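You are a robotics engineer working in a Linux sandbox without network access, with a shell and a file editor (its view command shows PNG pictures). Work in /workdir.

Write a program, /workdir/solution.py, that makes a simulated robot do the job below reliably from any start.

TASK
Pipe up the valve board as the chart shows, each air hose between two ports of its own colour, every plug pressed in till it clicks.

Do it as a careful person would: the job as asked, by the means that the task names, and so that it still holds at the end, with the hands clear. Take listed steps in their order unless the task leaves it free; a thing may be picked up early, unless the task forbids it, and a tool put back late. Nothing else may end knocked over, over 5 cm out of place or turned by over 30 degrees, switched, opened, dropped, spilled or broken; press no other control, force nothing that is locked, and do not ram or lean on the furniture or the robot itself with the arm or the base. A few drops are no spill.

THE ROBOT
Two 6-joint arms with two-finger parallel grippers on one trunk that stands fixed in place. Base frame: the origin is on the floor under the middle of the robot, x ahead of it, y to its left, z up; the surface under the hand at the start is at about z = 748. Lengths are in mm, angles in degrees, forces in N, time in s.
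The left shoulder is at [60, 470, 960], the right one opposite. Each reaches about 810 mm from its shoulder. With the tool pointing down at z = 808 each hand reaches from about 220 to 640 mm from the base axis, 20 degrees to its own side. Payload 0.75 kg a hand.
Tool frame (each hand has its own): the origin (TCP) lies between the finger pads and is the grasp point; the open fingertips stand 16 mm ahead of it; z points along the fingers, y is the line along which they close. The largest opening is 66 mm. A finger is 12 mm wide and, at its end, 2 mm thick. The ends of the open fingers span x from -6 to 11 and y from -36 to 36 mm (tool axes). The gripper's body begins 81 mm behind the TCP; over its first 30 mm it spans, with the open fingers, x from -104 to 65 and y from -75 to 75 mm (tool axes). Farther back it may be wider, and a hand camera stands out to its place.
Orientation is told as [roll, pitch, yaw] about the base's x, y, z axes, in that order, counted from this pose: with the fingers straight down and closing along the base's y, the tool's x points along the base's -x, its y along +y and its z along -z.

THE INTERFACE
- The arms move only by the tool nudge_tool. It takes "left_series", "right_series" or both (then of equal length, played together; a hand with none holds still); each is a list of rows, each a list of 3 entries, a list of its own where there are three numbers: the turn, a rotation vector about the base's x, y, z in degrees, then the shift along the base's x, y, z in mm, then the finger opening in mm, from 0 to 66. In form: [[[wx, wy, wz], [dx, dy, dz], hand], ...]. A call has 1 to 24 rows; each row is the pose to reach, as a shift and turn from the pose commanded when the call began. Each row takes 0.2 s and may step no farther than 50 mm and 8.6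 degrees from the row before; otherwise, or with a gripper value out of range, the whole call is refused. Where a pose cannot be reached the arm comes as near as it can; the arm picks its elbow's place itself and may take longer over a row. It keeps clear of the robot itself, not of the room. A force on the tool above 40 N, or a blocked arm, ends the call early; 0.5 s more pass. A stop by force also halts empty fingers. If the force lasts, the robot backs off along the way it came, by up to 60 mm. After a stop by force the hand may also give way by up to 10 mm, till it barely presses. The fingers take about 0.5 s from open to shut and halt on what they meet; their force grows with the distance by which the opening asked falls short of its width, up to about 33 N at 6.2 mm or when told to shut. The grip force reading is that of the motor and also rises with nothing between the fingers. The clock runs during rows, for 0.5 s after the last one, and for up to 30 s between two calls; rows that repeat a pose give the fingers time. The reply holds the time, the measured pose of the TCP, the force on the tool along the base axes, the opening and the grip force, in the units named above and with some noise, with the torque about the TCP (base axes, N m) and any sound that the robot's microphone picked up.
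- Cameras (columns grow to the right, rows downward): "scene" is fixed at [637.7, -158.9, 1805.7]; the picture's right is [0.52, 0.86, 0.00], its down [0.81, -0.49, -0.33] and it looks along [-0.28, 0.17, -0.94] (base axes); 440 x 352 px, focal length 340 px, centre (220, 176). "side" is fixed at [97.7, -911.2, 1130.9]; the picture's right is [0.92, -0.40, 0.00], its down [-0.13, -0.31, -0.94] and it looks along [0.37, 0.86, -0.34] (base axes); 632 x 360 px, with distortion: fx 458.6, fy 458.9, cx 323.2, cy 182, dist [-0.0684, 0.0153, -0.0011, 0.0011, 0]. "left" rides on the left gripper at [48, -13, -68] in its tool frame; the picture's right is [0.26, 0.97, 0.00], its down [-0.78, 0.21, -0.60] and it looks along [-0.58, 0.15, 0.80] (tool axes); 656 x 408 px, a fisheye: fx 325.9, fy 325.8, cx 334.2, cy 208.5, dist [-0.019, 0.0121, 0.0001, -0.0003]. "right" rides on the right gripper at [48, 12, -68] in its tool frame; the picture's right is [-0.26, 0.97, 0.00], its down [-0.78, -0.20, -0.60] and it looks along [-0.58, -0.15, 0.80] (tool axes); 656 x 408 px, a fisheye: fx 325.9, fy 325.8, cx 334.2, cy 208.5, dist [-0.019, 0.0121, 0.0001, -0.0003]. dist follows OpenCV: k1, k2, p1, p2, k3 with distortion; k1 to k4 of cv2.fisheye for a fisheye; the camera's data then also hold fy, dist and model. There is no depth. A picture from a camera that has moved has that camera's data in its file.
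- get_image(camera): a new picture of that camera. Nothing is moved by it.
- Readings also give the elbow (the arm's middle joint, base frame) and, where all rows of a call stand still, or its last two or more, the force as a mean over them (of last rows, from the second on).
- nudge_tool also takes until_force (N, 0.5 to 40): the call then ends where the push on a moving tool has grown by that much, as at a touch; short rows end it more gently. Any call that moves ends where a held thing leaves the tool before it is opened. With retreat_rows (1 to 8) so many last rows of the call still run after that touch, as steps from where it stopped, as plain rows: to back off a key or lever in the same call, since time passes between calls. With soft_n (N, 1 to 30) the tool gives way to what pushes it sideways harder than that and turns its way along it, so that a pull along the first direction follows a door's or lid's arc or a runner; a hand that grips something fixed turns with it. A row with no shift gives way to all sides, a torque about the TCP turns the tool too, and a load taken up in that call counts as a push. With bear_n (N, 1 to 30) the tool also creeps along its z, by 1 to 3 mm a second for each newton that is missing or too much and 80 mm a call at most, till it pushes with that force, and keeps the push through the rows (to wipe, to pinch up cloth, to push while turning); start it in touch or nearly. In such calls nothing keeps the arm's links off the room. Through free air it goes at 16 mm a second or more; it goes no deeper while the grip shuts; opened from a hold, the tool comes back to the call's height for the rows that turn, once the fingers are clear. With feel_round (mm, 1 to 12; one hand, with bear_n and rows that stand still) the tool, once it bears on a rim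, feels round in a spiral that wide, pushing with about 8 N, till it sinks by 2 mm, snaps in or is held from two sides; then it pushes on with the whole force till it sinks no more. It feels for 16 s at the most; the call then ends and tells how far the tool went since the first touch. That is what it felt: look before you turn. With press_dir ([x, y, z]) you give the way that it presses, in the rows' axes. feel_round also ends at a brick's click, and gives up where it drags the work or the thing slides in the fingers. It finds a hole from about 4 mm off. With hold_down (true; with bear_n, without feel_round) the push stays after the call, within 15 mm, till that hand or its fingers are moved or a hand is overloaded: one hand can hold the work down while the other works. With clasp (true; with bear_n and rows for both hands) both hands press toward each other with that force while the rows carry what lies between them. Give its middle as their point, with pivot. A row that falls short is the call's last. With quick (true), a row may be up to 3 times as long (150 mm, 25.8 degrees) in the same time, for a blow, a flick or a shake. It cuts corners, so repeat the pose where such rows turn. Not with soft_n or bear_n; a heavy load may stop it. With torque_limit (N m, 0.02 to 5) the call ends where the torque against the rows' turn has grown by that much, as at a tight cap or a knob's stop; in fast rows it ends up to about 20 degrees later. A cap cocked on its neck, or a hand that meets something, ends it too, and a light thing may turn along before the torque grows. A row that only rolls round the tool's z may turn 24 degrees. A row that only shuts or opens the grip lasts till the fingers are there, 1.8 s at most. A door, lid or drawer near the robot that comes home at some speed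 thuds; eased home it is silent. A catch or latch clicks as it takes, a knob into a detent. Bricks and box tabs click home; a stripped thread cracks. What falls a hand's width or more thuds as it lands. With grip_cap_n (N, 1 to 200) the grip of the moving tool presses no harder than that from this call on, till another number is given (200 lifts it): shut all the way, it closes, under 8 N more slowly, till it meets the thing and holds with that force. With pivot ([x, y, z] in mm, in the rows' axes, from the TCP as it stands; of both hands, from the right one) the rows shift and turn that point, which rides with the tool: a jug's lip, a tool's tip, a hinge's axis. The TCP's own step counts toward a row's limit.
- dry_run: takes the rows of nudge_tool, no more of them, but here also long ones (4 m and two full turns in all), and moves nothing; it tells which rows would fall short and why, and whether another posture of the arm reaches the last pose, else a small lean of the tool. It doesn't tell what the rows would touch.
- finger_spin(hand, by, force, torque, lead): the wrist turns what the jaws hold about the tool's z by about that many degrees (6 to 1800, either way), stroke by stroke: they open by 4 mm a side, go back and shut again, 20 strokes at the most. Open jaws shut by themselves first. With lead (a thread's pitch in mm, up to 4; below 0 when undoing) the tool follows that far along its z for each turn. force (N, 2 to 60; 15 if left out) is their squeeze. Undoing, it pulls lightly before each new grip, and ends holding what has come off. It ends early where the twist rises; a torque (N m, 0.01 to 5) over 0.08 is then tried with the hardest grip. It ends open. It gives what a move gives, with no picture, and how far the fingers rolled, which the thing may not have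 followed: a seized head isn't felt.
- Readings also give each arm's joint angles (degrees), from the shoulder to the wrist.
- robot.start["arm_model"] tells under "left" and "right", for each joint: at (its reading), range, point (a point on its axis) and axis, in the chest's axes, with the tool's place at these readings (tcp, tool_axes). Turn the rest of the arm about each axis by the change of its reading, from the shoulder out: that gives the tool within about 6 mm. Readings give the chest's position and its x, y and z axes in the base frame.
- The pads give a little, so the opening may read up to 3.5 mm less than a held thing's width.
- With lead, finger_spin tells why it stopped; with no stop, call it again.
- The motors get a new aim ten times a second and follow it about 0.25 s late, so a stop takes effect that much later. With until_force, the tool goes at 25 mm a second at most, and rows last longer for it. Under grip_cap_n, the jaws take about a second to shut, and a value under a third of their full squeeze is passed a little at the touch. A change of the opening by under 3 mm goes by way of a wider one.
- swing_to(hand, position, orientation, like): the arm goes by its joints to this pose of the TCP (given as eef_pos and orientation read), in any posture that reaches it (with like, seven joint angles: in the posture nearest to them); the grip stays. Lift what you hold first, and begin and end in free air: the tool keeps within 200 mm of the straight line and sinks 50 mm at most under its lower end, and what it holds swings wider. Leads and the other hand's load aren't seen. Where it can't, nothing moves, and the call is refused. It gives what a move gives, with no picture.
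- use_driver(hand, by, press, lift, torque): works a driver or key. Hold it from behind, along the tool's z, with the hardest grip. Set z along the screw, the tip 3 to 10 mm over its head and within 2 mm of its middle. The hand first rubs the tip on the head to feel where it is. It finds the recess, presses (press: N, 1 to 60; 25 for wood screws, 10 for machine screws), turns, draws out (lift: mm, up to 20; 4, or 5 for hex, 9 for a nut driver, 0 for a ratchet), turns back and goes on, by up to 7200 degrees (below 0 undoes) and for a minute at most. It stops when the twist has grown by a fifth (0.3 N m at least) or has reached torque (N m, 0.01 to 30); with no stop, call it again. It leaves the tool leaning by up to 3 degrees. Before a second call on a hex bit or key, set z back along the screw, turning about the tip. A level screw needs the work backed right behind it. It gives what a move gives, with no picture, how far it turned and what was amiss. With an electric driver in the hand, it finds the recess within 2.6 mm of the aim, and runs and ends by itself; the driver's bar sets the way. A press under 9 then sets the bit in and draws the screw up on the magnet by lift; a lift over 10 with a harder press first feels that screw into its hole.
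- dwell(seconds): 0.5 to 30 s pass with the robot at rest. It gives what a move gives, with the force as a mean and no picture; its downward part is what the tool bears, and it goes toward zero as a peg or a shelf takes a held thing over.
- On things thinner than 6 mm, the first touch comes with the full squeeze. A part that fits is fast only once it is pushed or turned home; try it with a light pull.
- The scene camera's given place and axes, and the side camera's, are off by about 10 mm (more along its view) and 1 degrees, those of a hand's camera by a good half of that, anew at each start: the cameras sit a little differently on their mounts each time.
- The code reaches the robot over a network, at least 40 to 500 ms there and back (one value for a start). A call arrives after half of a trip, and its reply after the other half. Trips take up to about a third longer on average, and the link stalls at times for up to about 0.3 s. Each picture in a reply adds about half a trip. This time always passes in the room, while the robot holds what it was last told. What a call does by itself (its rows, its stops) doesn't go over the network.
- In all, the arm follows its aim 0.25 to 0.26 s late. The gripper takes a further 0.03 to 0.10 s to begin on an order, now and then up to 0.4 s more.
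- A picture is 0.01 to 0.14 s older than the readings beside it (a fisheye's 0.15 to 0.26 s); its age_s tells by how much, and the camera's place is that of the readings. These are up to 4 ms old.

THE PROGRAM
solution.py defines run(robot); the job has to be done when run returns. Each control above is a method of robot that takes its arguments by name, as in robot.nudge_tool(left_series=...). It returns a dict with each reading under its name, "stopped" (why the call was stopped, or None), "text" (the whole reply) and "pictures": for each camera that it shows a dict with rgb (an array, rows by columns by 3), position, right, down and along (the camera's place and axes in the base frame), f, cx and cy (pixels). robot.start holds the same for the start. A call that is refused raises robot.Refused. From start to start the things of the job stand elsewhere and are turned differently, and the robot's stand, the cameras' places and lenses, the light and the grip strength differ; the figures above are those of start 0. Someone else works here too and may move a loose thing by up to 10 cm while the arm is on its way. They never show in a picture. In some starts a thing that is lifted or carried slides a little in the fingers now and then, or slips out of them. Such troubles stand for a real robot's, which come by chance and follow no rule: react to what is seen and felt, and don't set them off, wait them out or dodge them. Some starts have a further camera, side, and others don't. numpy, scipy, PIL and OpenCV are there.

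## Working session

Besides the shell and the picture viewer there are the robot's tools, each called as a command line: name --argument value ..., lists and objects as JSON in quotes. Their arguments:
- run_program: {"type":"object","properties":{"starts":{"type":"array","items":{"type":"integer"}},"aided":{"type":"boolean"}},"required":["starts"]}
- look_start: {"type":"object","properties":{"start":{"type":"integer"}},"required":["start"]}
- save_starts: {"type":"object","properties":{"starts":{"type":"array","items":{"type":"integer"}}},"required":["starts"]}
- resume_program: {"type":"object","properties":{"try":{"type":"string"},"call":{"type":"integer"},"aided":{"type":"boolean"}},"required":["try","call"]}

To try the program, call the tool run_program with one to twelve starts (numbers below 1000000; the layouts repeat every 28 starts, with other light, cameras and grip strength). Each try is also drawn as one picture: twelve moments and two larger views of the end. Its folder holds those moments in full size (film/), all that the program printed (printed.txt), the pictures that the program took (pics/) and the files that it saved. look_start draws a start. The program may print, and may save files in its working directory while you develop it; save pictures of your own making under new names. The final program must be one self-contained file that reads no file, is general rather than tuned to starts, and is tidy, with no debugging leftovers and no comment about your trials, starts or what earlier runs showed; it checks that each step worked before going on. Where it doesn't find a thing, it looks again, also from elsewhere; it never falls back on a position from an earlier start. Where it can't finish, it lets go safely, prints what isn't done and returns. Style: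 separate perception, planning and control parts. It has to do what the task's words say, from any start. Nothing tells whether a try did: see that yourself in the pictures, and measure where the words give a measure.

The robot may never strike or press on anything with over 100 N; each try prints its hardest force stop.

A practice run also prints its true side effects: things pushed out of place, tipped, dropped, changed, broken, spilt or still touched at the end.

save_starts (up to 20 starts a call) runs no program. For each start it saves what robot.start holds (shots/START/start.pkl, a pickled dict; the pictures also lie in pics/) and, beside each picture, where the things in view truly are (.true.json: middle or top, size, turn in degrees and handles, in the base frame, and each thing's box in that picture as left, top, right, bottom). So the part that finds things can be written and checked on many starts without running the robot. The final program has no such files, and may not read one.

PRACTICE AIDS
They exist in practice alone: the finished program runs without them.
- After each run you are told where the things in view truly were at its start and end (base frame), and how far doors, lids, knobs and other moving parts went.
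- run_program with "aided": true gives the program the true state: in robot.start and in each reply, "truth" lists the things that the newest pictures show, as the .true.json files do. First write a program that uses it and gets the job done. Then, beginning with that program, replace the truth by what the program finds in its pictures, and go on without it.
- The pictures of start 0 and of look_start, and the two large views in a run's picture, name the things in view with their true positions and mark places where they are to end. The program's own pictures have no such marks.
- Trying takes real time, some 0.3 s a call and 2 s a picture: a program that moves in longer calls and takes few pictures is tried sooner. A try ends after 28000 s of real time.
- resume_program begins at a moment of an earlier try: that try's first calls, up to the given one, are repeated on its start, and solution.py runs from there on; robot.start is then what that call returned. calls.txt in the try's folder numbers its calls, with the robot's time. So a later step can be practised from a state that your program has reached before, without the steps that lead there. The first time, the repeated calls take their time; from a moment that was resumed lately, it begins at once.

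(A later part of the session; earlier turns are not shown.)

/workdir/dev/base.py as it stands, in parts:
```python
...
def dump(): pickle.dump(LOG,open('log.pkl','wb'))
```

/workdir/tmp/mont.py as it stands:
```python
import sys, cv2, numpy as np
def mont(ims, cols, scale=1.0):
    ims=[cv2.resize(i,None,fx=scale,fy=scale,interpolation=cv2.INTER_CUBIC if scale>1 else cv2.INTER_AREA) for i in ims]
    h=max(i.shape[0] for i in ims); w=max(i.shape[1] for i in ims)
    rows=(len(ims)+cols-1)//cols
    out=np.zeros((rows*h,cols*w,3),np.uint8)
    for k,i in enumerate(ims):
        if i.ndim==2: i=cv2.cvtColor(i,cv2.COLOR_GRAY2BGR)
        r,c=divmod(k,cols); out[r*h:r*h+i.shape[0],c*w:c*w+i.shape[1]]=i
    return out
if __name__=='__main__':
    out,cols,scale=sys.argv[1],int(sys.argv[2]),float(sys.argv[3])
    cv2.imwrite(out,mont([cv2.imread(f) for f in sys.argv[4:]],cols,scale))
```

```bash
cd /workdir; P=runs/003_start0/pics; python3 tmp/mont.py tmp/a.png 3 1 $P/{004,007,009,011,014,016,018,021,023,026,028,030}_left.png;  python3 tmp/mont.py tmp/b.png 2 1.5 $P/{033,035,039,041}_left.png
```

```text
(no output)
```

View /workdir/tmp/a.png

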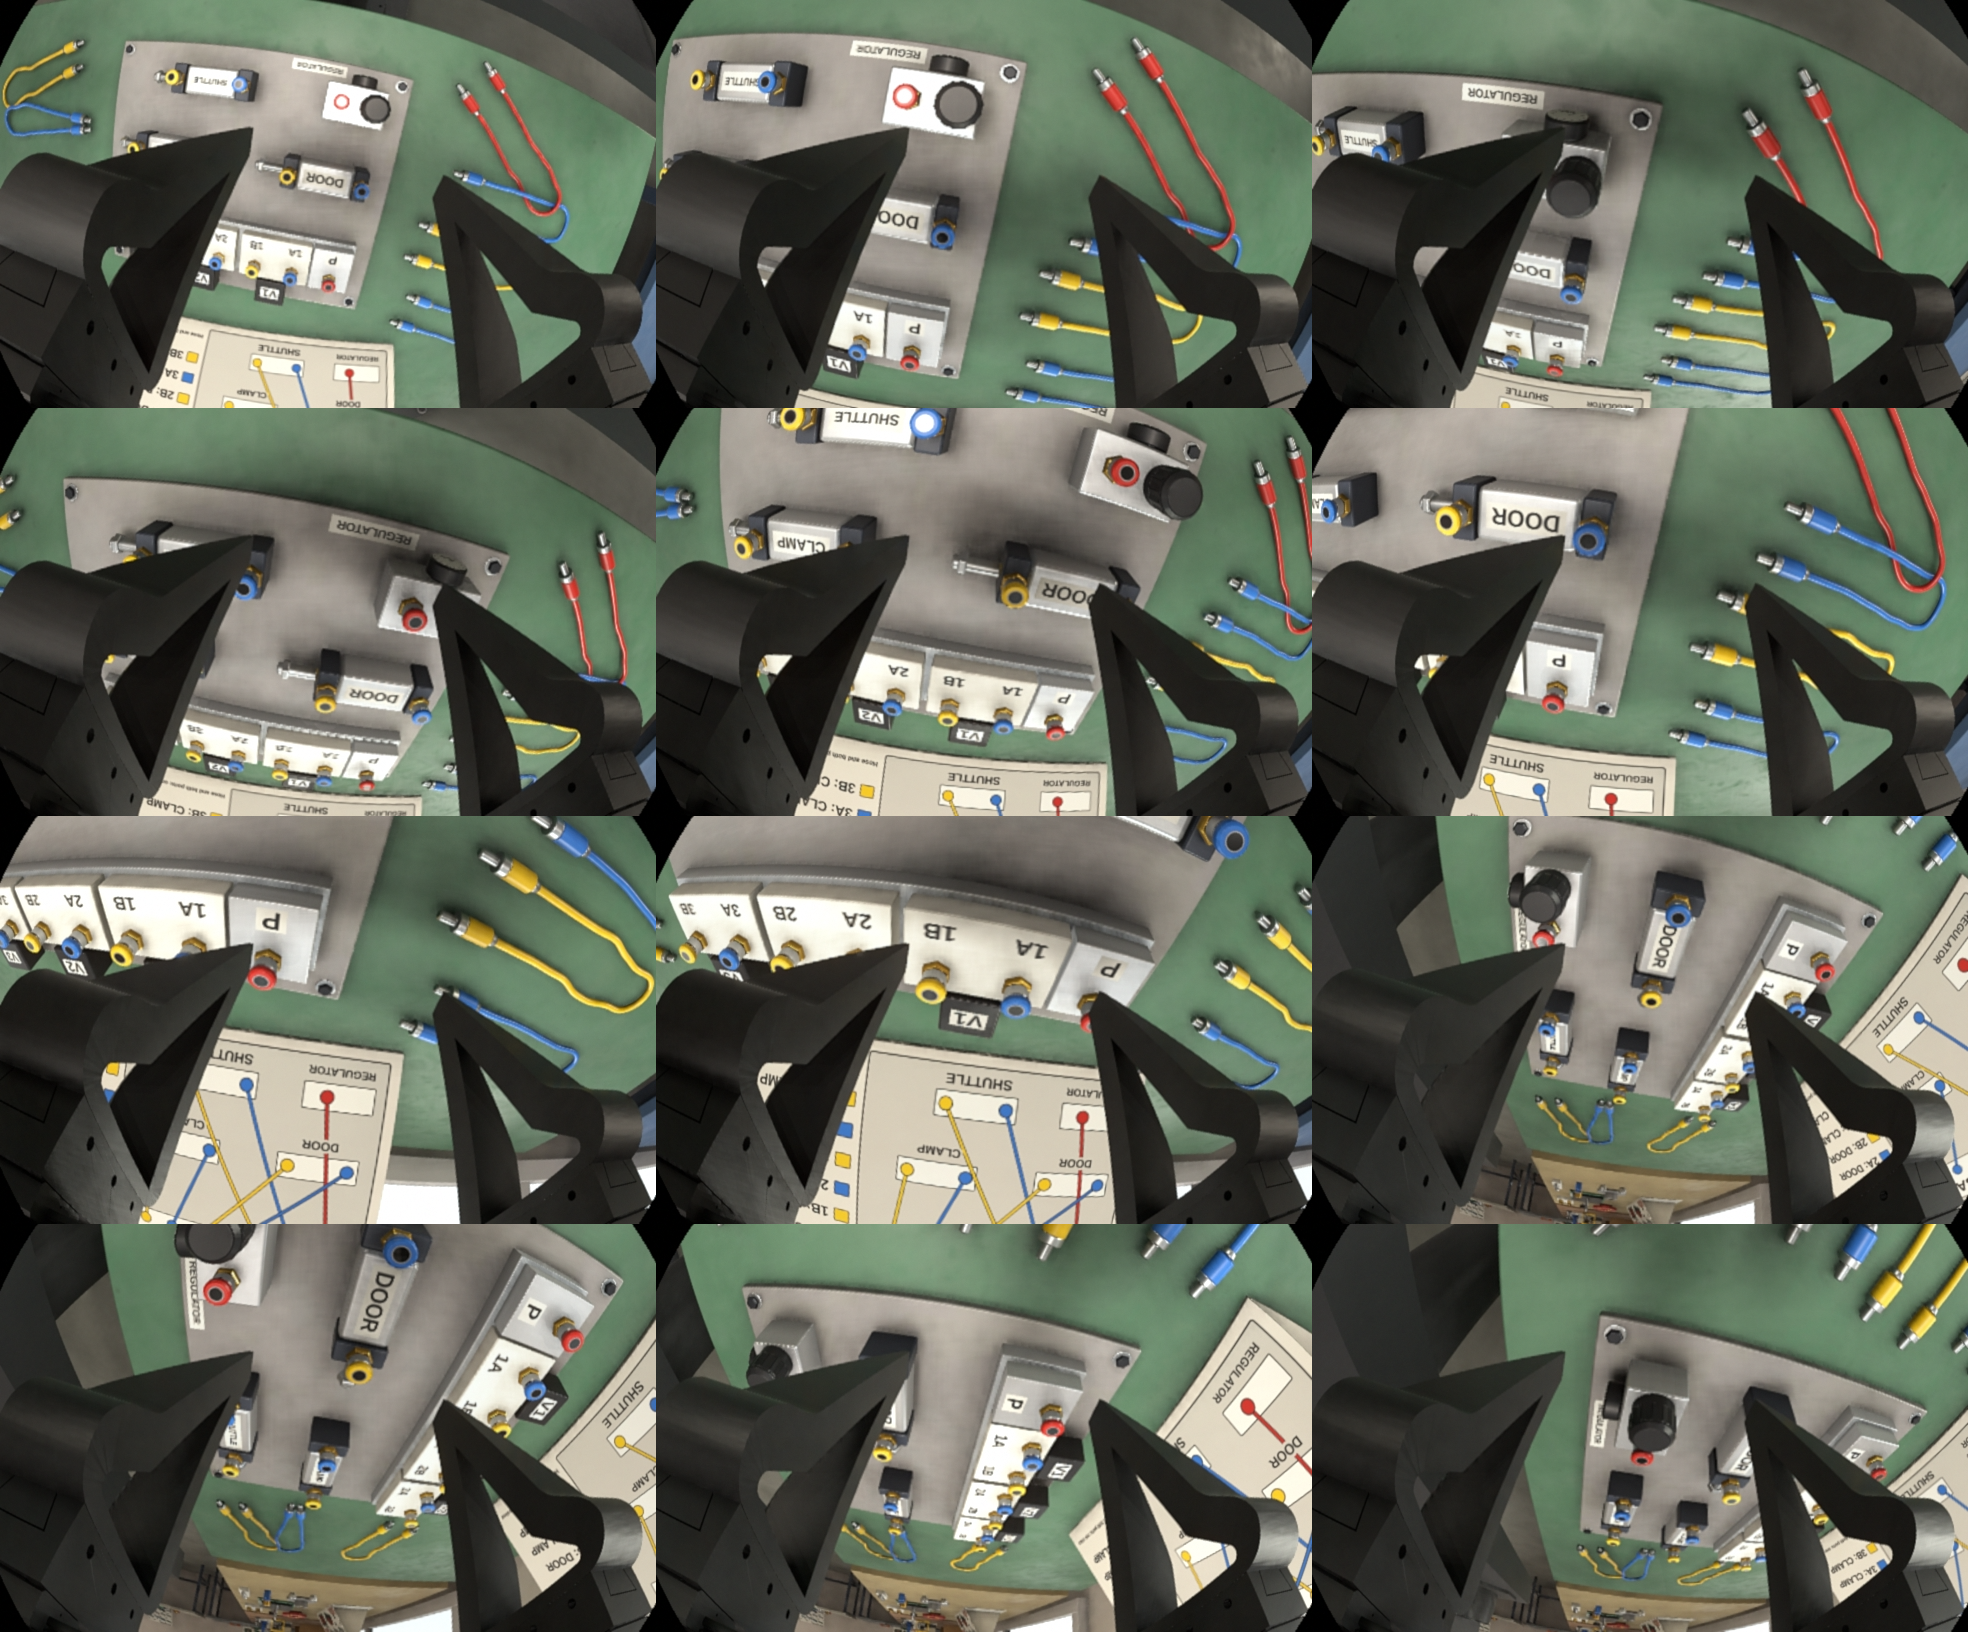

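View /workdir/tmp/b.png

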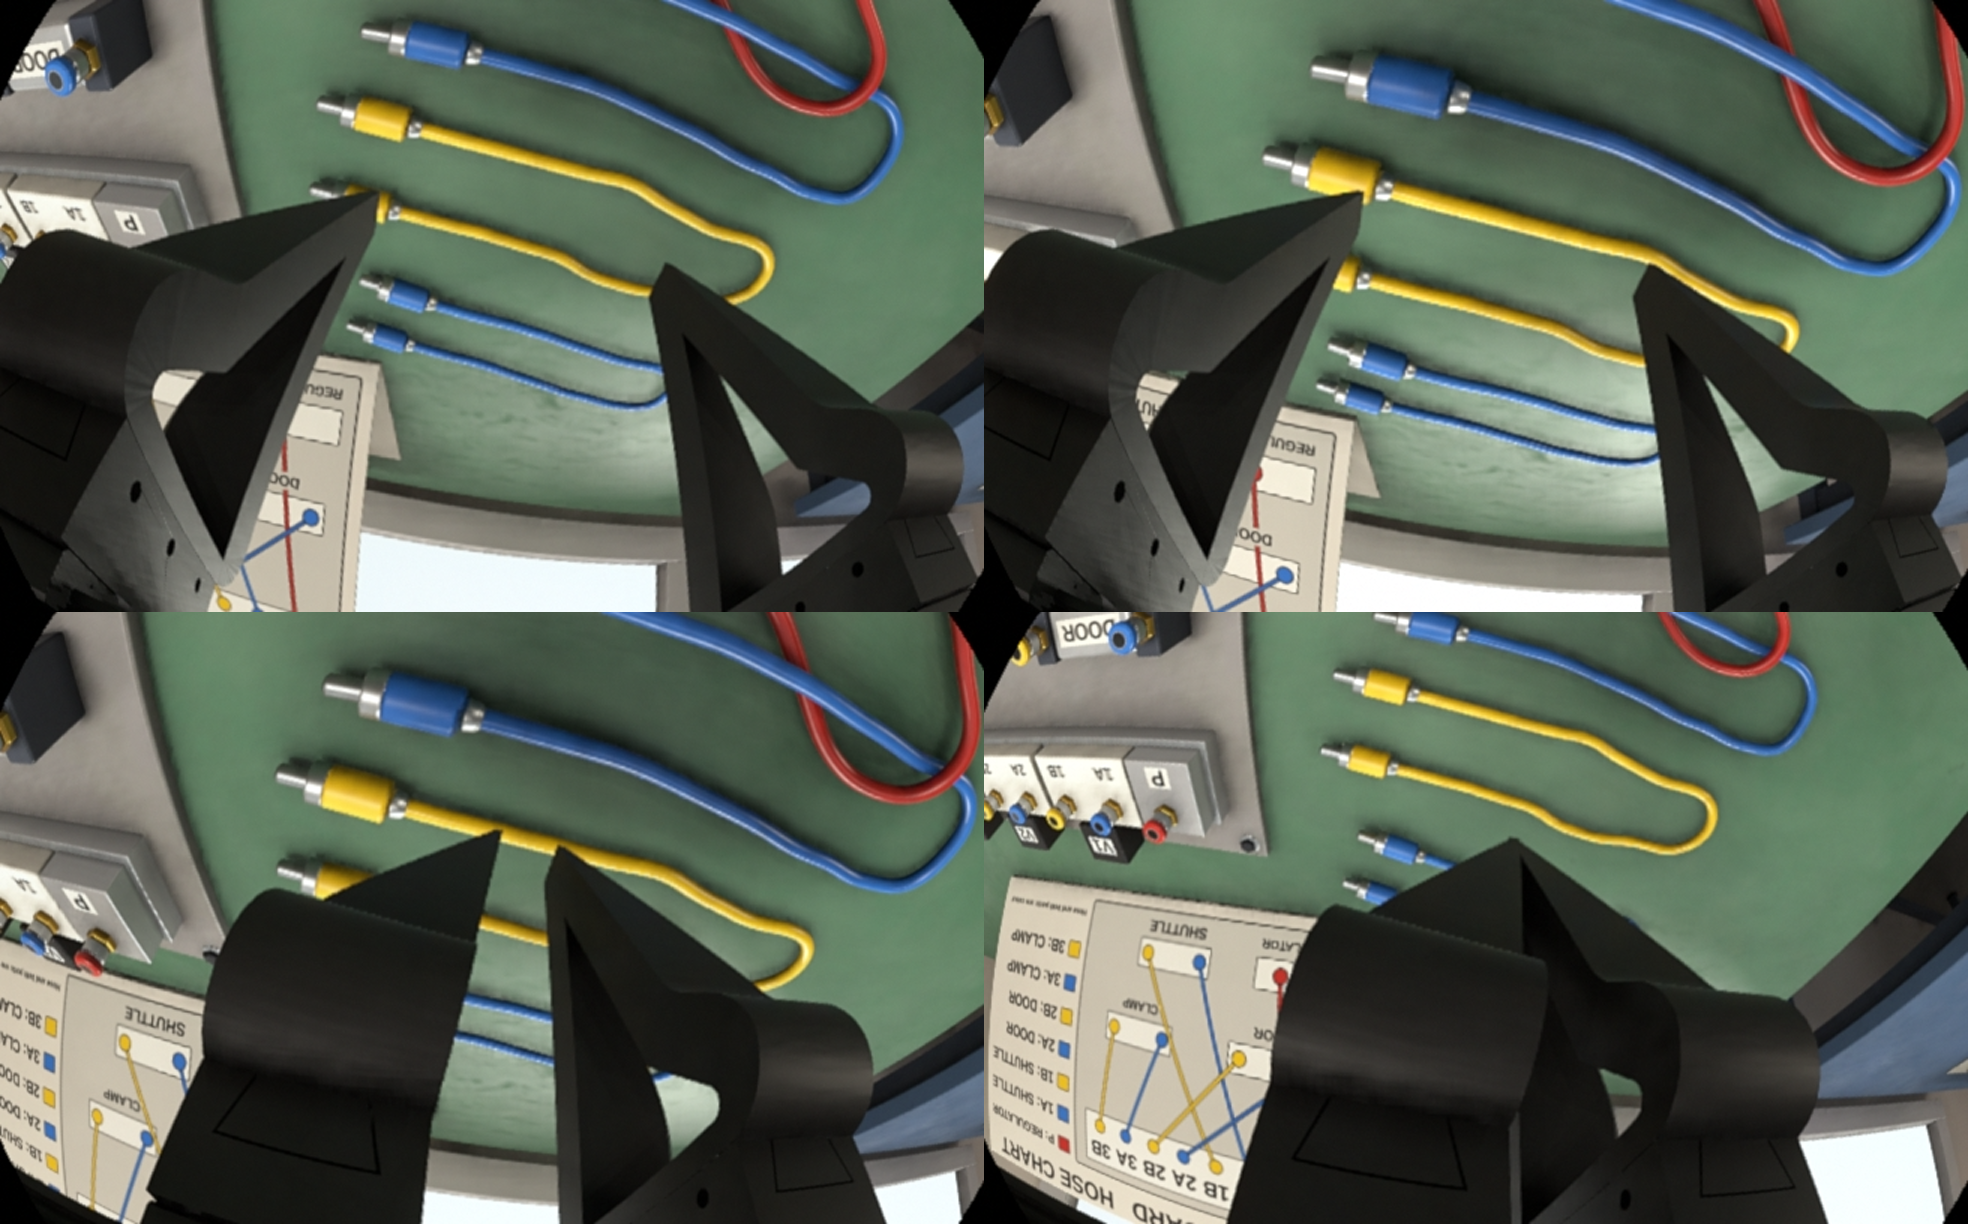

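```bash
cd /workdir; cat > dev/geo.py <<'E'
import numpy as np, cv2, pickle, json
from scipy.spatial.transform import Rotation as Rot
from scipy.optimize import least_squares
np.set_printoptions(precision=2,suppress=True,linewidth=200)
R0=np.diag([-1.,1,-1])
def rpy2R(o): return Rot.from_euler('xyz',o,degrees=True).as_matrix()@R0
def rv(v): return Rot.from_rotvec(np.array(v,float),degrees=True).as_matrix()
def torv(R): return Rot.from_matrix(R).as_rotvec(degrees=True)
def orth(M):
    u,_,vt=np.linalg.svd(M); return u@vt
class Cam:
    def __init__(s,d):
        s.d=d; s.rgb=d.get('rgb'); s.p=np.array(d['position'],float); s.R=orth(np.array([d['right'],d['down'],d['along']],float).T)
        s.f=np.array([d['f'],d.get('fy',d['f'])]); s.c=np.array([d['cx'],d['cy']]); s.k=np.array(d.get('dist',[0]*5),float); s.model=d.get('model','pin')
    def moved(s,x):
        c=Cam.__new__(Cam); c.__dict__.update(s.__dict__); c.p=s.p+x[:3]; c.R=rv(x[3:6])@s.R; return c
    def proj(s,P):
        q=(np.asarray(P,float)-s.p)@s.R
        if s.model=='fisheye':
            r=np.hypot(q[...,0],q[...,1])+1e-9; t=np.arctan2(r,q[...,2]); t2=t*t
            td=t*(1+t2*(s.k[0]+t2*(s.k[1]+t2*(s.k[2]+t2*s.k[3]))))
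            return q[...,:2]*(td/r)[...,None]*s.f+s.c
        x=q[...,0]/q[...,2]; y=q[...,1]/q[...,2]; r2=x*x+y*y; k=s.k
        g=1+r2*(k[0]+r2*(k[1]+r2*k[4]))
        return np.stack([x*g+2*k[2]*x*y+k[3]*(r2+2*x*x),y*g+k[2]*(r2+2*y*y)+2*k[3]*x*y],-1)*s.f+s.c
    def ray(s,uv):
        m=(np.asarray(uv,float)-s.c)/s.f
        if s.model=='fisheye':
            td=np.linalg.norm(m,axis=-1)+1e-12; t=td.copy()
            for _ in range(6):
                t2=t*t; t=td/(1+t2*(s.k[0]+t2*(s.k[1]+t2*(s.k[2]+t2*s.k[3]))))
            q=np.concatenate([m*(np.sin(t)/td)[...,None],np.cos(t)[...,None]],-1)
        else:
            u=cv2.undistortPoints(m.reshape(-1,1,2),np.eye(3),s.k).reshape(m.shape)
            q=np.concatenate([u,np.ones(u.shape[:-1]+(1,))],-1); q/=np.linalg.norm(q,axis=-1,keepdims=True)
        return q@s.R.T
    def onz(s,uv,z):
        r=s.ray(uv); return s.p+r*((z-s.p[2])/r[...,2])[...,None]
def load(path):
    d=json.load(open(path+'.json')); d['rgb']=cv2.imread(path+'.png')[...,::-1].copy(); return Cam(d)
def ortho(cam,z,x0,x1,y0,y1,s=2):
    xs=np.arange(x1,x0,-1/s); ys=np.arange(y1,y0,-1/s)
    P=np.stack(list(np.meshgrid(xs,ys,indexing='ij'))+[np.full((len(xs),len(ys)),z)],-1)
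    uv=cam.proj(P).astype(np.float32)
    return cv2.remap(cam.rgb,uv[...,0],uv[...,1],cv2.INTER_CUBIC)
E
python3 - <<'E'
import sys; sys.path[:0]=['dev','tmp']
from geo import *; from mont import mont
ims=[]
for s in range(28):
    d=pickle.load(open(f'shots/{s}/start.pkl','rb'))
    c=Cam(d['pictures']['right'])
    ims.append(ortho(c,785,200,650,-250,250,0.65)[...,::-1].copy())
cv2.imwrite('tmp/a.png',mont(ims,6))
P='runs/003_start0/pics/'
ims=[]
for n,(x,y) in [('018',(330,170)),('021',(270,170)),('007',(250,90)),('016',(270,120))]:
    im=cv2.imread(P+n+'_left.png'); ims.append(cv2.resize(im[max(0,y-90):y+90,x-150:x+150],None,fx=3,fy=3,interpolation=cv2.INTER_CUBIC))
cv2.imwrite('tmp/b.png',mont(ims,2))
E
```

```text
(no output)
```

View /workdir/tmp/a.png

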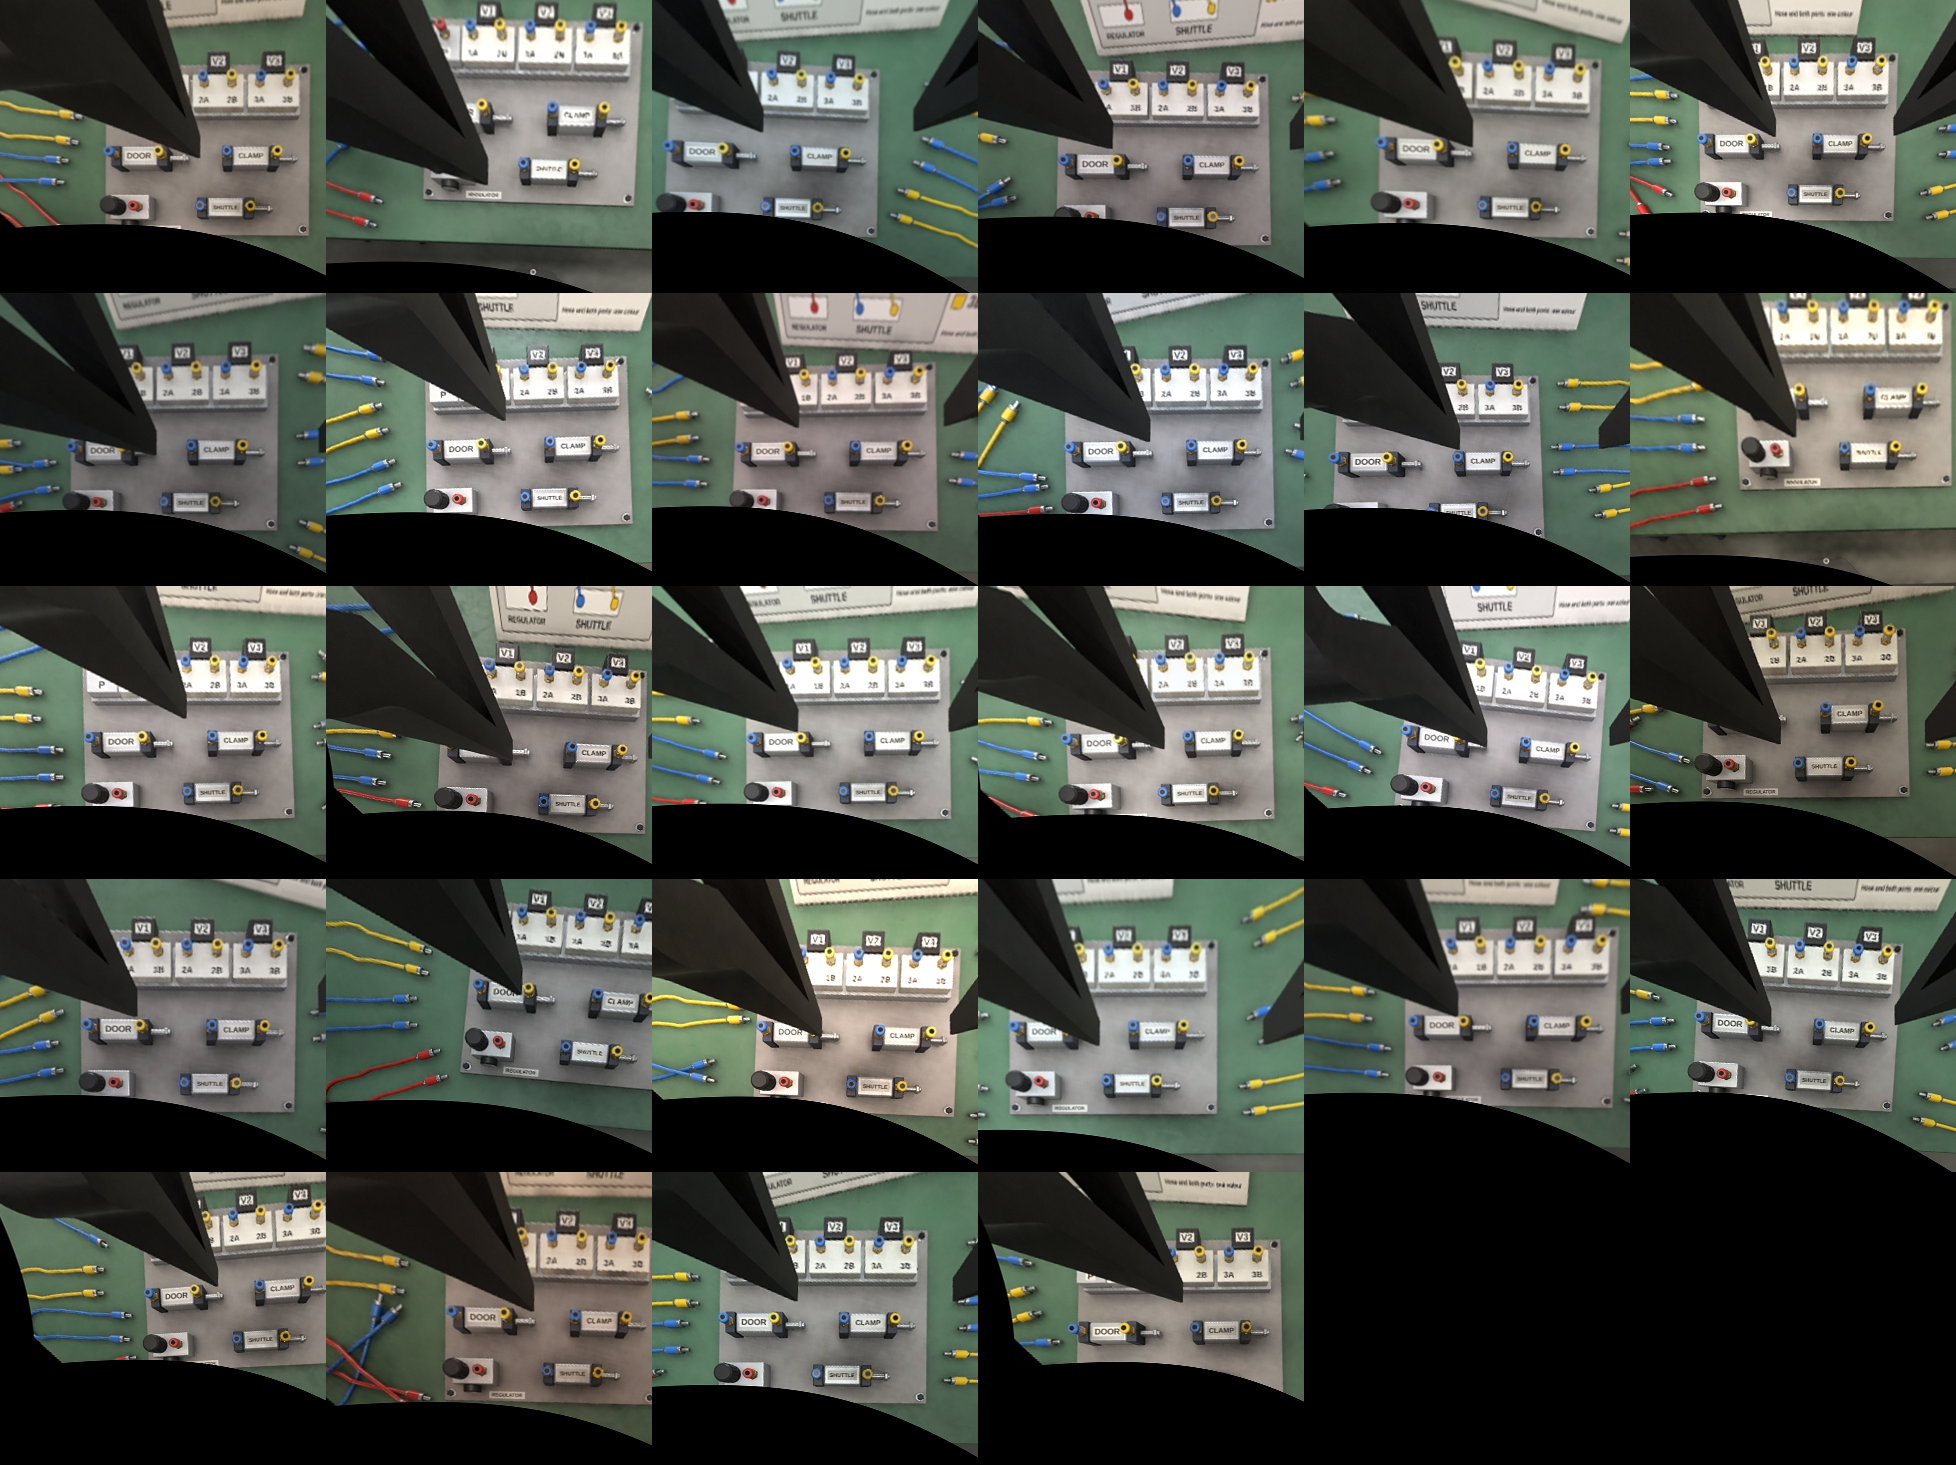

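```bash
cd /workdir; cat > tmp/ba0.py <<'E'
import sys; sys.path[:0]=['dev','tmp']
from geo import *; from mont import mont
P='runs/003_start0/pics/'
names=['004','007','009','011','014','016','018','021','023','026','028','030']
clicks={
0:dict(SHy=(174,77),SHb=(239,84),REG=(342,102),DOy=(288,176),DOb=(361,192),P=(328,286),A1=(291,278),B1=(253,270),A2=(216,263),sNR=(130,49),sNL=(402,86),sFL=(349,302)),
1:dict(SHy=(697,79),SHb=(766,81),REG=(904,97),DOb=(942,238),P=(909,362),A1=(858,352),sNR=(677,48),sNL=(1009,72),sFL=(950,371)),
2:dict(DOb=(1571,294),P=(1556,370),sNL=(1640,119),sFL=(1593,363)),
3:dict(REG=(415,621),DOy=(325,706),DOb=(423,718),P=(367,785),A1=(324,779),B1=(281,772),A2=(237,766),B2=(194,758),sNR=(70,492),sNL=(493,567)),
4:dict(SHb=(925,423),REG=(1126,473),CLy=(744,547),DOy=(1014,597),A2=(892,708),B1=(947,718),A1=(1002,728),P=(1055,734),sNL=(1191,451)),
5:dict(CLb=(1328,510),DOy=(1447,521),DOb=(1588,538),P=(1553,704),sFL=(1603,709)),
6:dict(P=(261,978),B1=(121,955),A2=(73,948),B2=(32,942),sFL=(325,988)),
7:dict(A1=(1015,1007),B1=(930,991),B2=(783,967),B3=(688,954),DOb=(1233,840)),
8:dict(DOb=(1678,917),DOy=(1651,1000),P=(1826,972),SHb=(1549,1029),SHy=(1551,1071),CLb=(1628,1066),CLy=(1619,1099),sNL=(1521,828),sFL=(1869,919)),
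9:dict(REG=(217,1293),DOb=(401,1251),DOy=(359,1375),P=(572,1341),A1=(536,1392),CLb=(326,1467),CLy=(313,1504),SHy=(231,1471),sFL=(608,1288)),
10:dict(P=(1053,1429),A1=(1032,1465),B1=(1016,1491),DOy=(883,1454),sNL=(753,1301),sFL=(1122,1361)),
11:dict(REG=(1642,1458),DOy=(1732,1500),sNL=(1614,1335),sFL=(1916,1413),SHb=(1621,1517),SHy=(1614,1541))}
obs=[]; cams=[load(P+n+'_left') for n in names]
for i,c in clicks.items():
    for k,(u,v) in c.items(): obs.append((i,k,np.array([u-656*(i%3),v-408*(i//3)],float)))
# start pictures
cams.append(load('shots/0/pics/000_right')); i=len(cams)-1
for k,(u,v) in dict(SHy=(1467,93),SHb=(1592,65),CLy=(1441,228),CLb=(1554,202),DOy=(1704,173),DOb=(1797,158),REG=(1746,45),B3=(1462,359),A3=(1515,349),B2=(1570,338),A2=(1625,327),sNR=(1324,77),sFR=(1439,370)).items():
    obs.append((i,k,np.array([(u-984)/1.5,v/1.5])))
cams.append(load('shots/0/pics/000_scene')); i=len(cams)-1
for k,(u,v) in dict(SHb=(304,901),CLy=(272,962),CLb=(308,942),DOy=(349,915),DOb=(381,896),REG=(343,874),B3=(294,1016),A3=(313,1005),B2=(332,993),A2=(352,982),B1=(370,971),A1=(388,959),P=(406,948),sNR=(226,931),sFR=(289,1048),sFL=(430,960),sNL=(361,856)).items():
    obs.append((i,k,np.array([u/1.5,(v-612)/1.5])))
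keys=sorted({o[1] for o in obs})
X0=[]
for k in keys:
    X0.append(np.mean([cams[i].onz(uv,750 if k[0]=='s' else 795) for i,kk,uv in obs if kk==k],0))
X0=np.array(X0)
# truth anchors: barrel centres
anch=[(5,(1822,518),(384,223,747)),(5,(1792,570),(423,215,746)),(5,(1724,654),(502,191,746)),(2,(1819,105),(255,225,746)),(2,(1766,146),(292,197,746)),(6,(518,875),(457,197,746)),(6,(479,932),(502,191,746)),(0,(69,49),(295,-327,746)),(0,(69,72),(330,-320,746)),(1,(1149,66),(255,225,746)),(1,(1110,97),(292,197,746)),(1,(1069,281),(457,197,746)),(1,(1048,323),(502,191,746))]
def res(x):
    X=x[:X0.size].reshape(-1,3); C=x[X0.size:].reshape(-1,6); cs=[c.moved(d) for c,d in zip(cams,C)]
    r=[cs[i].proj(X[keys.index(k)])-uv for i,k,uv in obs]
    r+=[0.2*(cs[i].proj(np.array(p)+[0,3*np.sign(p[1]),0])-(np.array(uv)-[656*(i%3),408*(i//3)])) for i,uv,p in anch]
    zs=np.array([X[keys.index(k)][2] for k in keys if k[0]=='s'])
    return np.concatenate(r+[(C/[15,15,15,3,3,3]).ravel(),(zs-zs.mean())*3])
s=least_squares(res,np.r_[X0.ravel(),np.zeros(6*len(cams))],loss='soft_l1')
X=s.x[:X0.size].reshape(-1,3); C=s.x[X0.size:].reshape(-1,6)
print(np.abs(s.fun[:2*len(obs)]).mean())
for k,p in zip(keys,X): print(k,p)
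print(C)
pickle.dump((keys,X,C),open('tmp/ba0.pkl','wb'))
E
python3 tmp/ba0.py
```

```text
0.4368842880643932
A1 [536.3   33.71 782.62]
A2 [537.18 -55.41 781.23]
A3 [ 535.34 -144.75  782.21]
B1 [535.76 -11.03 782.25]
B2 [535.33 -99.98 782.52]
B3 [ 533.9  -187.69  783.65]
CLb [418.72 -92.69 782.58]
CLy [ 419.44 -169.81  781.7 ]
DOb [418.98  89.64 784.94]
DOy [419.38  11.99 784.2 ]
P [536.52  78.63 782.45]
REG [334.87  50.52 784.36]
SHb [335.   -52.93 783.36]
SHy [ 335.63 -128.85  782.98]
sFL [580.28 116.08 738.61]
sFR [ 579.21 -225.33  738.67]
sNL [300.92 113.94 738.75]
sNR [ 301.31 -224.05  738.64]
[[ -5.12 -12.42  12.4   -3.34  -2.13  -2.02]
 [ -5.12  -8.13   2.36  -2.61  -1.34  -1.92]
 [ -7.1   -5.92   9.46  -2.81   0.3   -2.68]
 [-10.51 -13.21   1.87  -1.58  -0.91  -2.66]
 [ -7.48 -10.52   1.97  -1.94  -0.7   -2.62]
 [ -3.95  -9.09   5.04  -1.18  -0.12  -2.88]
 [-10.64  -6.19   1.8   -0.82  -0.75  -3.52]
 [-11.55  -8.    -0.49  -0.98  -1.31  -3.87]
 [ -3.08   3.12   1.28  -0.72  -1.68  -2.51]
 [ -3.5    1.17   1.6   -0.19  -1.46  -2.41]
 [ -1.2    5.21  -0.92  -0.6   -1.53  -2.3 ]
 [ -6.08   2.45  -0.65  -0.57  -2.56  -2.58]
 [  0.28  -2.54  -4.58   1.31  -0.1    0.39]
 [ -0.97  -2.39   7.06  -0.02   0.38   0.18]]
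```

```bash
cd /workdir; cat > dev/kin.py <<'E'
import numpy as np
from scipy.spatial.transform import Rotation as Rot
def rodr(a,t):
    K=np.array([[0,-a[2],a[1]],[a[2],0,-a[0]],[-a[1],a[0],0]]); return np.eye(3)+np.sin(t)*K+(1-np.cos(t))*K@K
class Kin:
    def __init__(s,start,side):
        m=start['arm_model'][side]; s.idx=[i for i,r in enumerate(m['range']) if r[1]>r[0]]
        o=np.array(start['chest position'])
        s.at=np.array(m['at'])[s.idx]; s.rng=np.array(m['range'])[s.idx]; s.pt=np.array(m['point'])[s.idx]+o
        s.ax=np.array(m['axis'])[s.idx]; s.ax/=np.linalg.norm(s.ax,axis=1)[:,None]
        s.tcp=np.array(m['tcp'])+o; u,_,vt=np.linalg.svd(np.array(m['tool_axes']).T); s.R=u@vt
    def chain(s,q):
        R=np.eye(3); t=np.zeros(3); P=[];A=[]
        for a,p,d in zip(s.ax,s.pt,np.radians(q-s.at)):
            P.append(R@p+t); A.append(R@a); r=rodr(a,d); t=t+R@(p-r@p); R=R@r
        return R@s.tcp+t,R@s.R,np.array(P),np.array(A)
    def fk(s,q): return s.chain(q)[:2]
    def jac(s,q):
        p,R,P,A=s.chain(q); return np.vstack([np.cross(A,p-P).T*np.pi/180,A.T])
    def ik(s,p,R,q,it=40):
        q=np.array(q,float); W=np.array([1,1,1,3,3,3.])
        for _ in range(it):
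            p1,R1,P,A=s.chain(q); e=np.r_[p-p1,Rot.from_matrix(R@R1.T).as_rotvec(degrees=True)]*W
            if np.abs(e).max()<1e-3: break
            J=np.vstack([np.cross(A,p1-P).T*np.pi/180,A.T])*W[:,None]
            d=np.linalg.solve(J.T@J+1e-3*np.eye(6),J.T@e); q+=d*min(1,20/np.abs(d).max())
        return q,np.abs(e).max()
def tool_frame(az,theta,mode):
    """az: azimuth of the tool's z; theta: its angle below the horizontal; mode +1 camera up, -1 camera down"""
    a,t=np.radians([az,theta]); h=np.array([np.cos(a),np.sin(a),0]); up=np.array([0,0,1.])
    z=h*np.cos(t)-up*np.sin(t); x=mode*(h*np.sin(t)+up*np.cos(t)); return np.array([x,np.cross(z,x),z]).T
E
python3 - <<'E'
import sys; sys.path[:0]=['dev','tmp']
from geo import *; from kin import *
d=pickle.load(open('shots/0/start.pkl','rb'))
K=Kin(d,'left')
print(K.fk(np.array([47.0, 51.3, 20.3, 17.8, 122.2, 54.7]))[0], np.array([400,0,1000])+[-32.9,64.6,9.3])
print(K.fk(np.array([32.5, 24.5, 111.6, -14.5, 31.3, 44.0]))[0], np.array([470,195,780])+[-31.5,65.1,19.1])
for p in [(502,191,750),(255,225,750),(610,200,750)]:
  for az in (-130,-98,-60):
    for mode in (1,-1):
        R=tool_frame(az,52,mode); q,e=K.ik(np.array(p),R,[20,20,100,-60,45,0]); q[5]=(q[5]+180)%360-180; print('pick',p,az,mode,q,round(e,2))
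for p in [(536,78,810),(536,-100,810),(335,-130,810),(335,50,810)]:
  for az in (-130,-90,-45,0,45):
        R=tool_frame(az,38,-1); q,e=K.ik(np.array(p),R,[20,20,100,-60*np.sign(-45-az+1e-3),45,0]); q[5]=(q[5]+180)%360-180; print('ins',p,az,q,round(e,2))
E
```

```text
[ 367.29   64.66 1009.77] [ 367.1   64.6 1009.3]
[438.83 259.36 799.72] [438.5 260.1 799.1]
pick (502, 191, 750) -130 1 [19.51 60.91 58.38 36.07 78.64 56.41] 0.0
pick (502, 191, 750) -130 -1 [  19.51   60.91   58.38   36.     78.59 -123.58] 0.0
pick (502, 191, 750) -98 1 [18.88 49.07 83.89 50.59 51.55 66.55] 0.0
pick (502, 191, 750) -98 -1 [  18.89   49.07   83.89   50.49   51.52 -113.38] 0.0
pick (502, 191, 750) -60 1 [  24.36   40.58  103.2  -279.72   21.36   70.92] 0.0
pick (502, 191, 750) -60 -1 [  24.37   40.58  103.19   80.04   21.33 -108.85] 0.0
pick (255, 225, 750) -130 1 [ 28.79  30.83 128.1   56.84  46.22  29.19] 0.0
pick (255, 225, 750) -130 -1 [  28.8    30.83  128.1    56.78   46.15 -150.77] 0.0
pick (255, 225, 750) -98 1 [ 30.13  26.61 142.33  97.64  35.17  17.94] 0.0
pick (255, 225, 750) -98 -1 [  30.13   26.61  142.33   97.59   35.08 -162.02] 0.0
pick (255, 225, 750) -60 1 [  46.06   24.94  152.82 -194.68   35.86    0.87] 0.0
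pick (255, 225, 750) -60 -1 [ 46.01  24.91 152.78 -14.75 -35.72   0.9 ] 0.0
pick (610, 200, 750) -130 1 [15.59 76.76 24.58 31.82 95.57 62.85] 47.77
pick (610, 200, 750) -130 -1 [  15.59   75.97   26.19   31.73   94.76 -117.5 ] 47.14
pick (610, 200, 750) -98 1 [14.63 70.31 38.74 40.32 71.08 82.97] 0.0
pick (610, 200, 750) -98 -1 [ 14.63  70.31  38.74  40.23  71.07 -97.  ] 0.0
pick (610, 200, 750) -60 1 [  18.48   53.69   73.79 -310.13   32.29   99.99] 0.0
pick (610, 200, 750) -60 -1 [ 18.49  53.69  73.79  49.7   32.3  -79.87] 0.0
ins (536, 78, 810) -130 [  25.13   71.61   30.58   47.86   93.34 -109.27] 27.85
ins (536, 78, 810) -90 [  26.22   53.3    68.68   64.39   51.57 -103.78] 0.0
ins (536, 78, 810) -45 [ 37.58  42.17  92.13 -44.27  -8.38  39.32] 0.0
ins (536, 78, 810) 0 [ 50.89  48.83  78.01 -72.27  39.92 104.49] 0.0
ins (536, 78, 810) 45 [ 54.06  83.54   6.65 -50.81  97.16  95.92] 16.53
ins (536, -100, 810) -130 [ 37.6   87.88  -3.54  45.52  93.53 -86.57] 86.71
ins (536, -100, 810) -90 [ 40.91  86.43   0.77  40.5   60.24 -57.83] 20.45
ins (536, -100, 810) -45 [ 51.5   67.07  40.23 -14.08  21.52  17.1 ] 0.0
ins (536, -100, 810) 0 [ 60.8   76.31  21.   -47.35  61.06  74.44] 35.76
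ins (536, -100, 810) 45 [ 61.68  75.25  20.62 -41.71  95.05 106.7 ] 129.77
ins (335, -130, 810) -130 [ 51.88  73.    28.07  52.83  73.65 -91.41] 3.41
ins (335, -130, 810) -90 [ 58.13  51.53  72.37  71.56  25.99 -90.66] 0.0
ins (335, -130, 810) -45 [ 71.48  50.54  74.42 -73.91  21.44  89.8 ] 0.0
ins (335, -130, 810) 0 [ 78.9   82.23   9.39 -51.36  80.16  84.22] 12.16
ins (335, -130, 810) 45 [ 76.97  73.93  24.46 -37.51 108.16 121.71] 118.06
ins (335, 50, 810) -130 [  38.51   45.07   85.98   58.72   67.09 -125.11] 0.0
ins (335, 50, 810) -90 [  43.67   32.54  113.28  100.3    35.38 -135.47] 0.0
ins (335, 50, 810) -45 [  62.08   29.35  120.56 -145.96   24.4   159.07] 0.0
ins (335, 50, 810) 0 [ 74.36  39.03  98.91 -71.41  53.15 126.22] 0.0
ins (335, 50, 810) 45 [ 72.86  58.53  57.8  -44.22  93.25 127.43] 0.0
```

```bash
cd /workdir; cat > dev/base.py <<'E'
import time
LOG=[]; MOV=[]
class Arm:
    def __init__(s,robot,side):
        s.r=robot; s.side=side; s.last=robot.start; s.K=Kin(robot.start,side) if 'arm_model' in robot.start else Kin(pickle.loads(AM),side)
        s.p=np.array(robot.start[side+'_eef_pos']); s.R=rpy2R(robot.start[side+'_orientation']); s.w=min(66,robot.start[side+'_width'])
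    def meas(s): return np.array(s.last[s.side+'_eef_pos']), rpy2R(s.last[s.side+'_orientation'])
    def q(s): return np.array(s.last[s.side+'_joint angles'])[s.K.idx]
    def show(s,t):
        mp,mR=s.meas(); L=s.last; MOV.append((s.side,s.p,s.R,{k:v for k,v in L.items() if k not in('pictures',)}))
        extra=[l for l in L['text'].split('\n') if not l.startswith(('left','right','chest','time_s'))]
        print(s.side,'t',L['time_s'],'wall %.1f'%(time.time()-t),'cmd',s.p.round(1),'err',(mp-s.p).round(1),torv(mR@s.R.T).round(1),'F',L[s.side+'_contact_force'],'w',L[s.side+'_width'],L[s.side+'_finger_force'],'q',s.q(),'stop',L['stopped'],extra)
    def swing(s,p,R,like=None):
        t=time.time(); kw={} if like is None else dict(like=[float(v) for v in np.insert(like,2,0)])
        s.last=s.r.swing_to(hand=s.side,position=[float(v) for v in p],orientation=[float(v) for v in Rot.from_matrix(R@R0).as_euler('xyz',degrees=True)],**kw)
        s.p,s.R=np.array(p,float),R; s.show(t)
    def go(s,p=None,R=None,w=None,step=40,astep=8,hold=0,**kw):
        p=s.p if p is None else np.array(p,float); R=s.R if R is None else R; w=s.w if w is None else w
        d=p-s.p; a=torv(R@s.R.T)
        n=int(max(1,np.ceil(np.linalg.norm(d)/step),np.ceil(np.linalg.norm(a)/astep)))
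        m=24-hold
        while n>m:
            f=m/n; s.go(s.p+d*f*0.999,rv(a*f*0.999)@s.R,w,step,astep)
            d=p-s.p; a=torv(R@s.R.T)
            n=int(max(1,np.ceil(np.linalg.norm(d)/step),np.ceil(np.linalg.norm(a)/astep)))
        rows=[[list(a*k/n),list(d*k/n),float(w)] for k in range(1,n+1)]
        rows+= [rows[-1]]*hold
        t=time.time()
        s.last=s.r.nudge_tool(**{s.side+'_series':rows},**kw)
        s.p,s.R,s.w=p,R,w
        s.show(t)
        return s.last
    def fine(s,p,R,n=3,tol=1.0,**kw):
        for k in range(n):
            mp,mR=s.meas()
            if np.linalg.norm(mp-p)<tol: break
            s.go(s.p+p-mp,R@mR.T@s.R,**kw)
def snap(robot,cam,tag='',arm=None):
    r=robot.get_image(camera=cam); LOG.append((tag,cam,r,None if arm is None else {k:v for k,v in arm.last.items() if k!='pictures'})); print('pic',len(LOG)-1,cam,tag); return Cam(r['pictures'][cam])
def dump(): pickle.dump((LOG,MOV),open('log.pkl','wb'))
def barrel(cam,near,z=746,col='yellow',rad=25):
    near=np.array(near,float); x0,y0=near[0],near[1]
    o=ortho(cam,z,x0-50,x0+50,y0-50,y0+50,3); hsv=cv2.cvtColor(o,cv2.COLOR_RGB2HSV)
    lo,hi={'yellow':(15,35),'blue':(100,120)}[col]
    m=((hsv[...,0]>lo)&(hsv[...,0]<hi)&(hsv[...,1]>100)&(hsv[...,2]>60)).astype(np.uint8)
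    m=cv2.morphologyEx(m,cv2.MORPH_CLOSE,np.ones((5,5),np.uint8))
    m=cv2.morphologyEx(m,cv2.MORPH_OPEN,cv2.getStructuringElement(cv2.MORPH_ELLIPSE,(27,27)))
    n,l,st,ce=cv2.connectedComponentsWithStats(m)
    P=np.array([[x0+50-c[1]/3,y0+50-c[0]/3,z] for c in ce[1:]]); print('barrels',P,st[1:,4]/9)
    return P[np.argmin(np.linalg.norm(P-near,axis=1))]
E
cat dev/geo.py dev/kin.py dev/base.py > solution.py; cat >> solution.py <<'E'
def run(robot):
    L=Arm(robot,'left'); Rr=Arm(robot,'right')
    T=[t for t in robot.start['truth'] if t['name']=='yellow hose plug' and t['centre'][1]>0]
    t=max(T,key=lambda t:t['centre'][0]); c=np.array(t['centre']); az=t['yaw']-90; print(c,az)
    R=tool_frame(az,55,1); g=np.array([0,0,12.])
    L.go(w=30)
    L.swing(c-R@g+[0,0,110],R,like=np.array([19,49,84,50,51,66.]))
    b=barrel(snap(robot,'left','pre',L),c+[10,5,0])
    Rr.go([430,-60,900],tool_frame(60,75,-1))
    L.go(b-R@g+[0,0,35],hold=1); L.fine(b-R@g+[0,0,35],R)
    b=barrel(snap(robot,'left','pre2',L),b)
    L.fine(b-R@g+[0,0,18],R)
    snap(robot,'right','look',Rr)
    for k in range(6):
        z=L.meas()[0][2]; L.go(L.p+[0,0,-5],step=2.5)
        if z-L.meas()[0][2]<1.5 and k>1: break
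    snap(robot,'left','down',L); snap(robot,'right','look',Rr)
    L.go(w=0,hold=4)
    snap(robot,'left','shut',L)
    L.go(L.p+[0,0,70],step=20)
    snap(robot,'left','up',L); snap(robot,'right','look',Rr); snap(robot,'side')
    L.go(L.p+[-30,-30,50],tool_frame(az,90,1),step=20)
    snap(robot,'left','up',L); snap(robot,'right','look',Rr); snap(robot,'side')
    R2=tool_frame(az+180,60,-1)
    L.go(L.p,R2,step=20)
    L.go([450,100,880],tool_frame(0,35,-1),step=20)
    snap(robot,'left','up',L); snap(robot,'right','look',Rr); snap(robot,'side'); snap(robot,'scene')
    dump()
E
```

```text
(no output)
```

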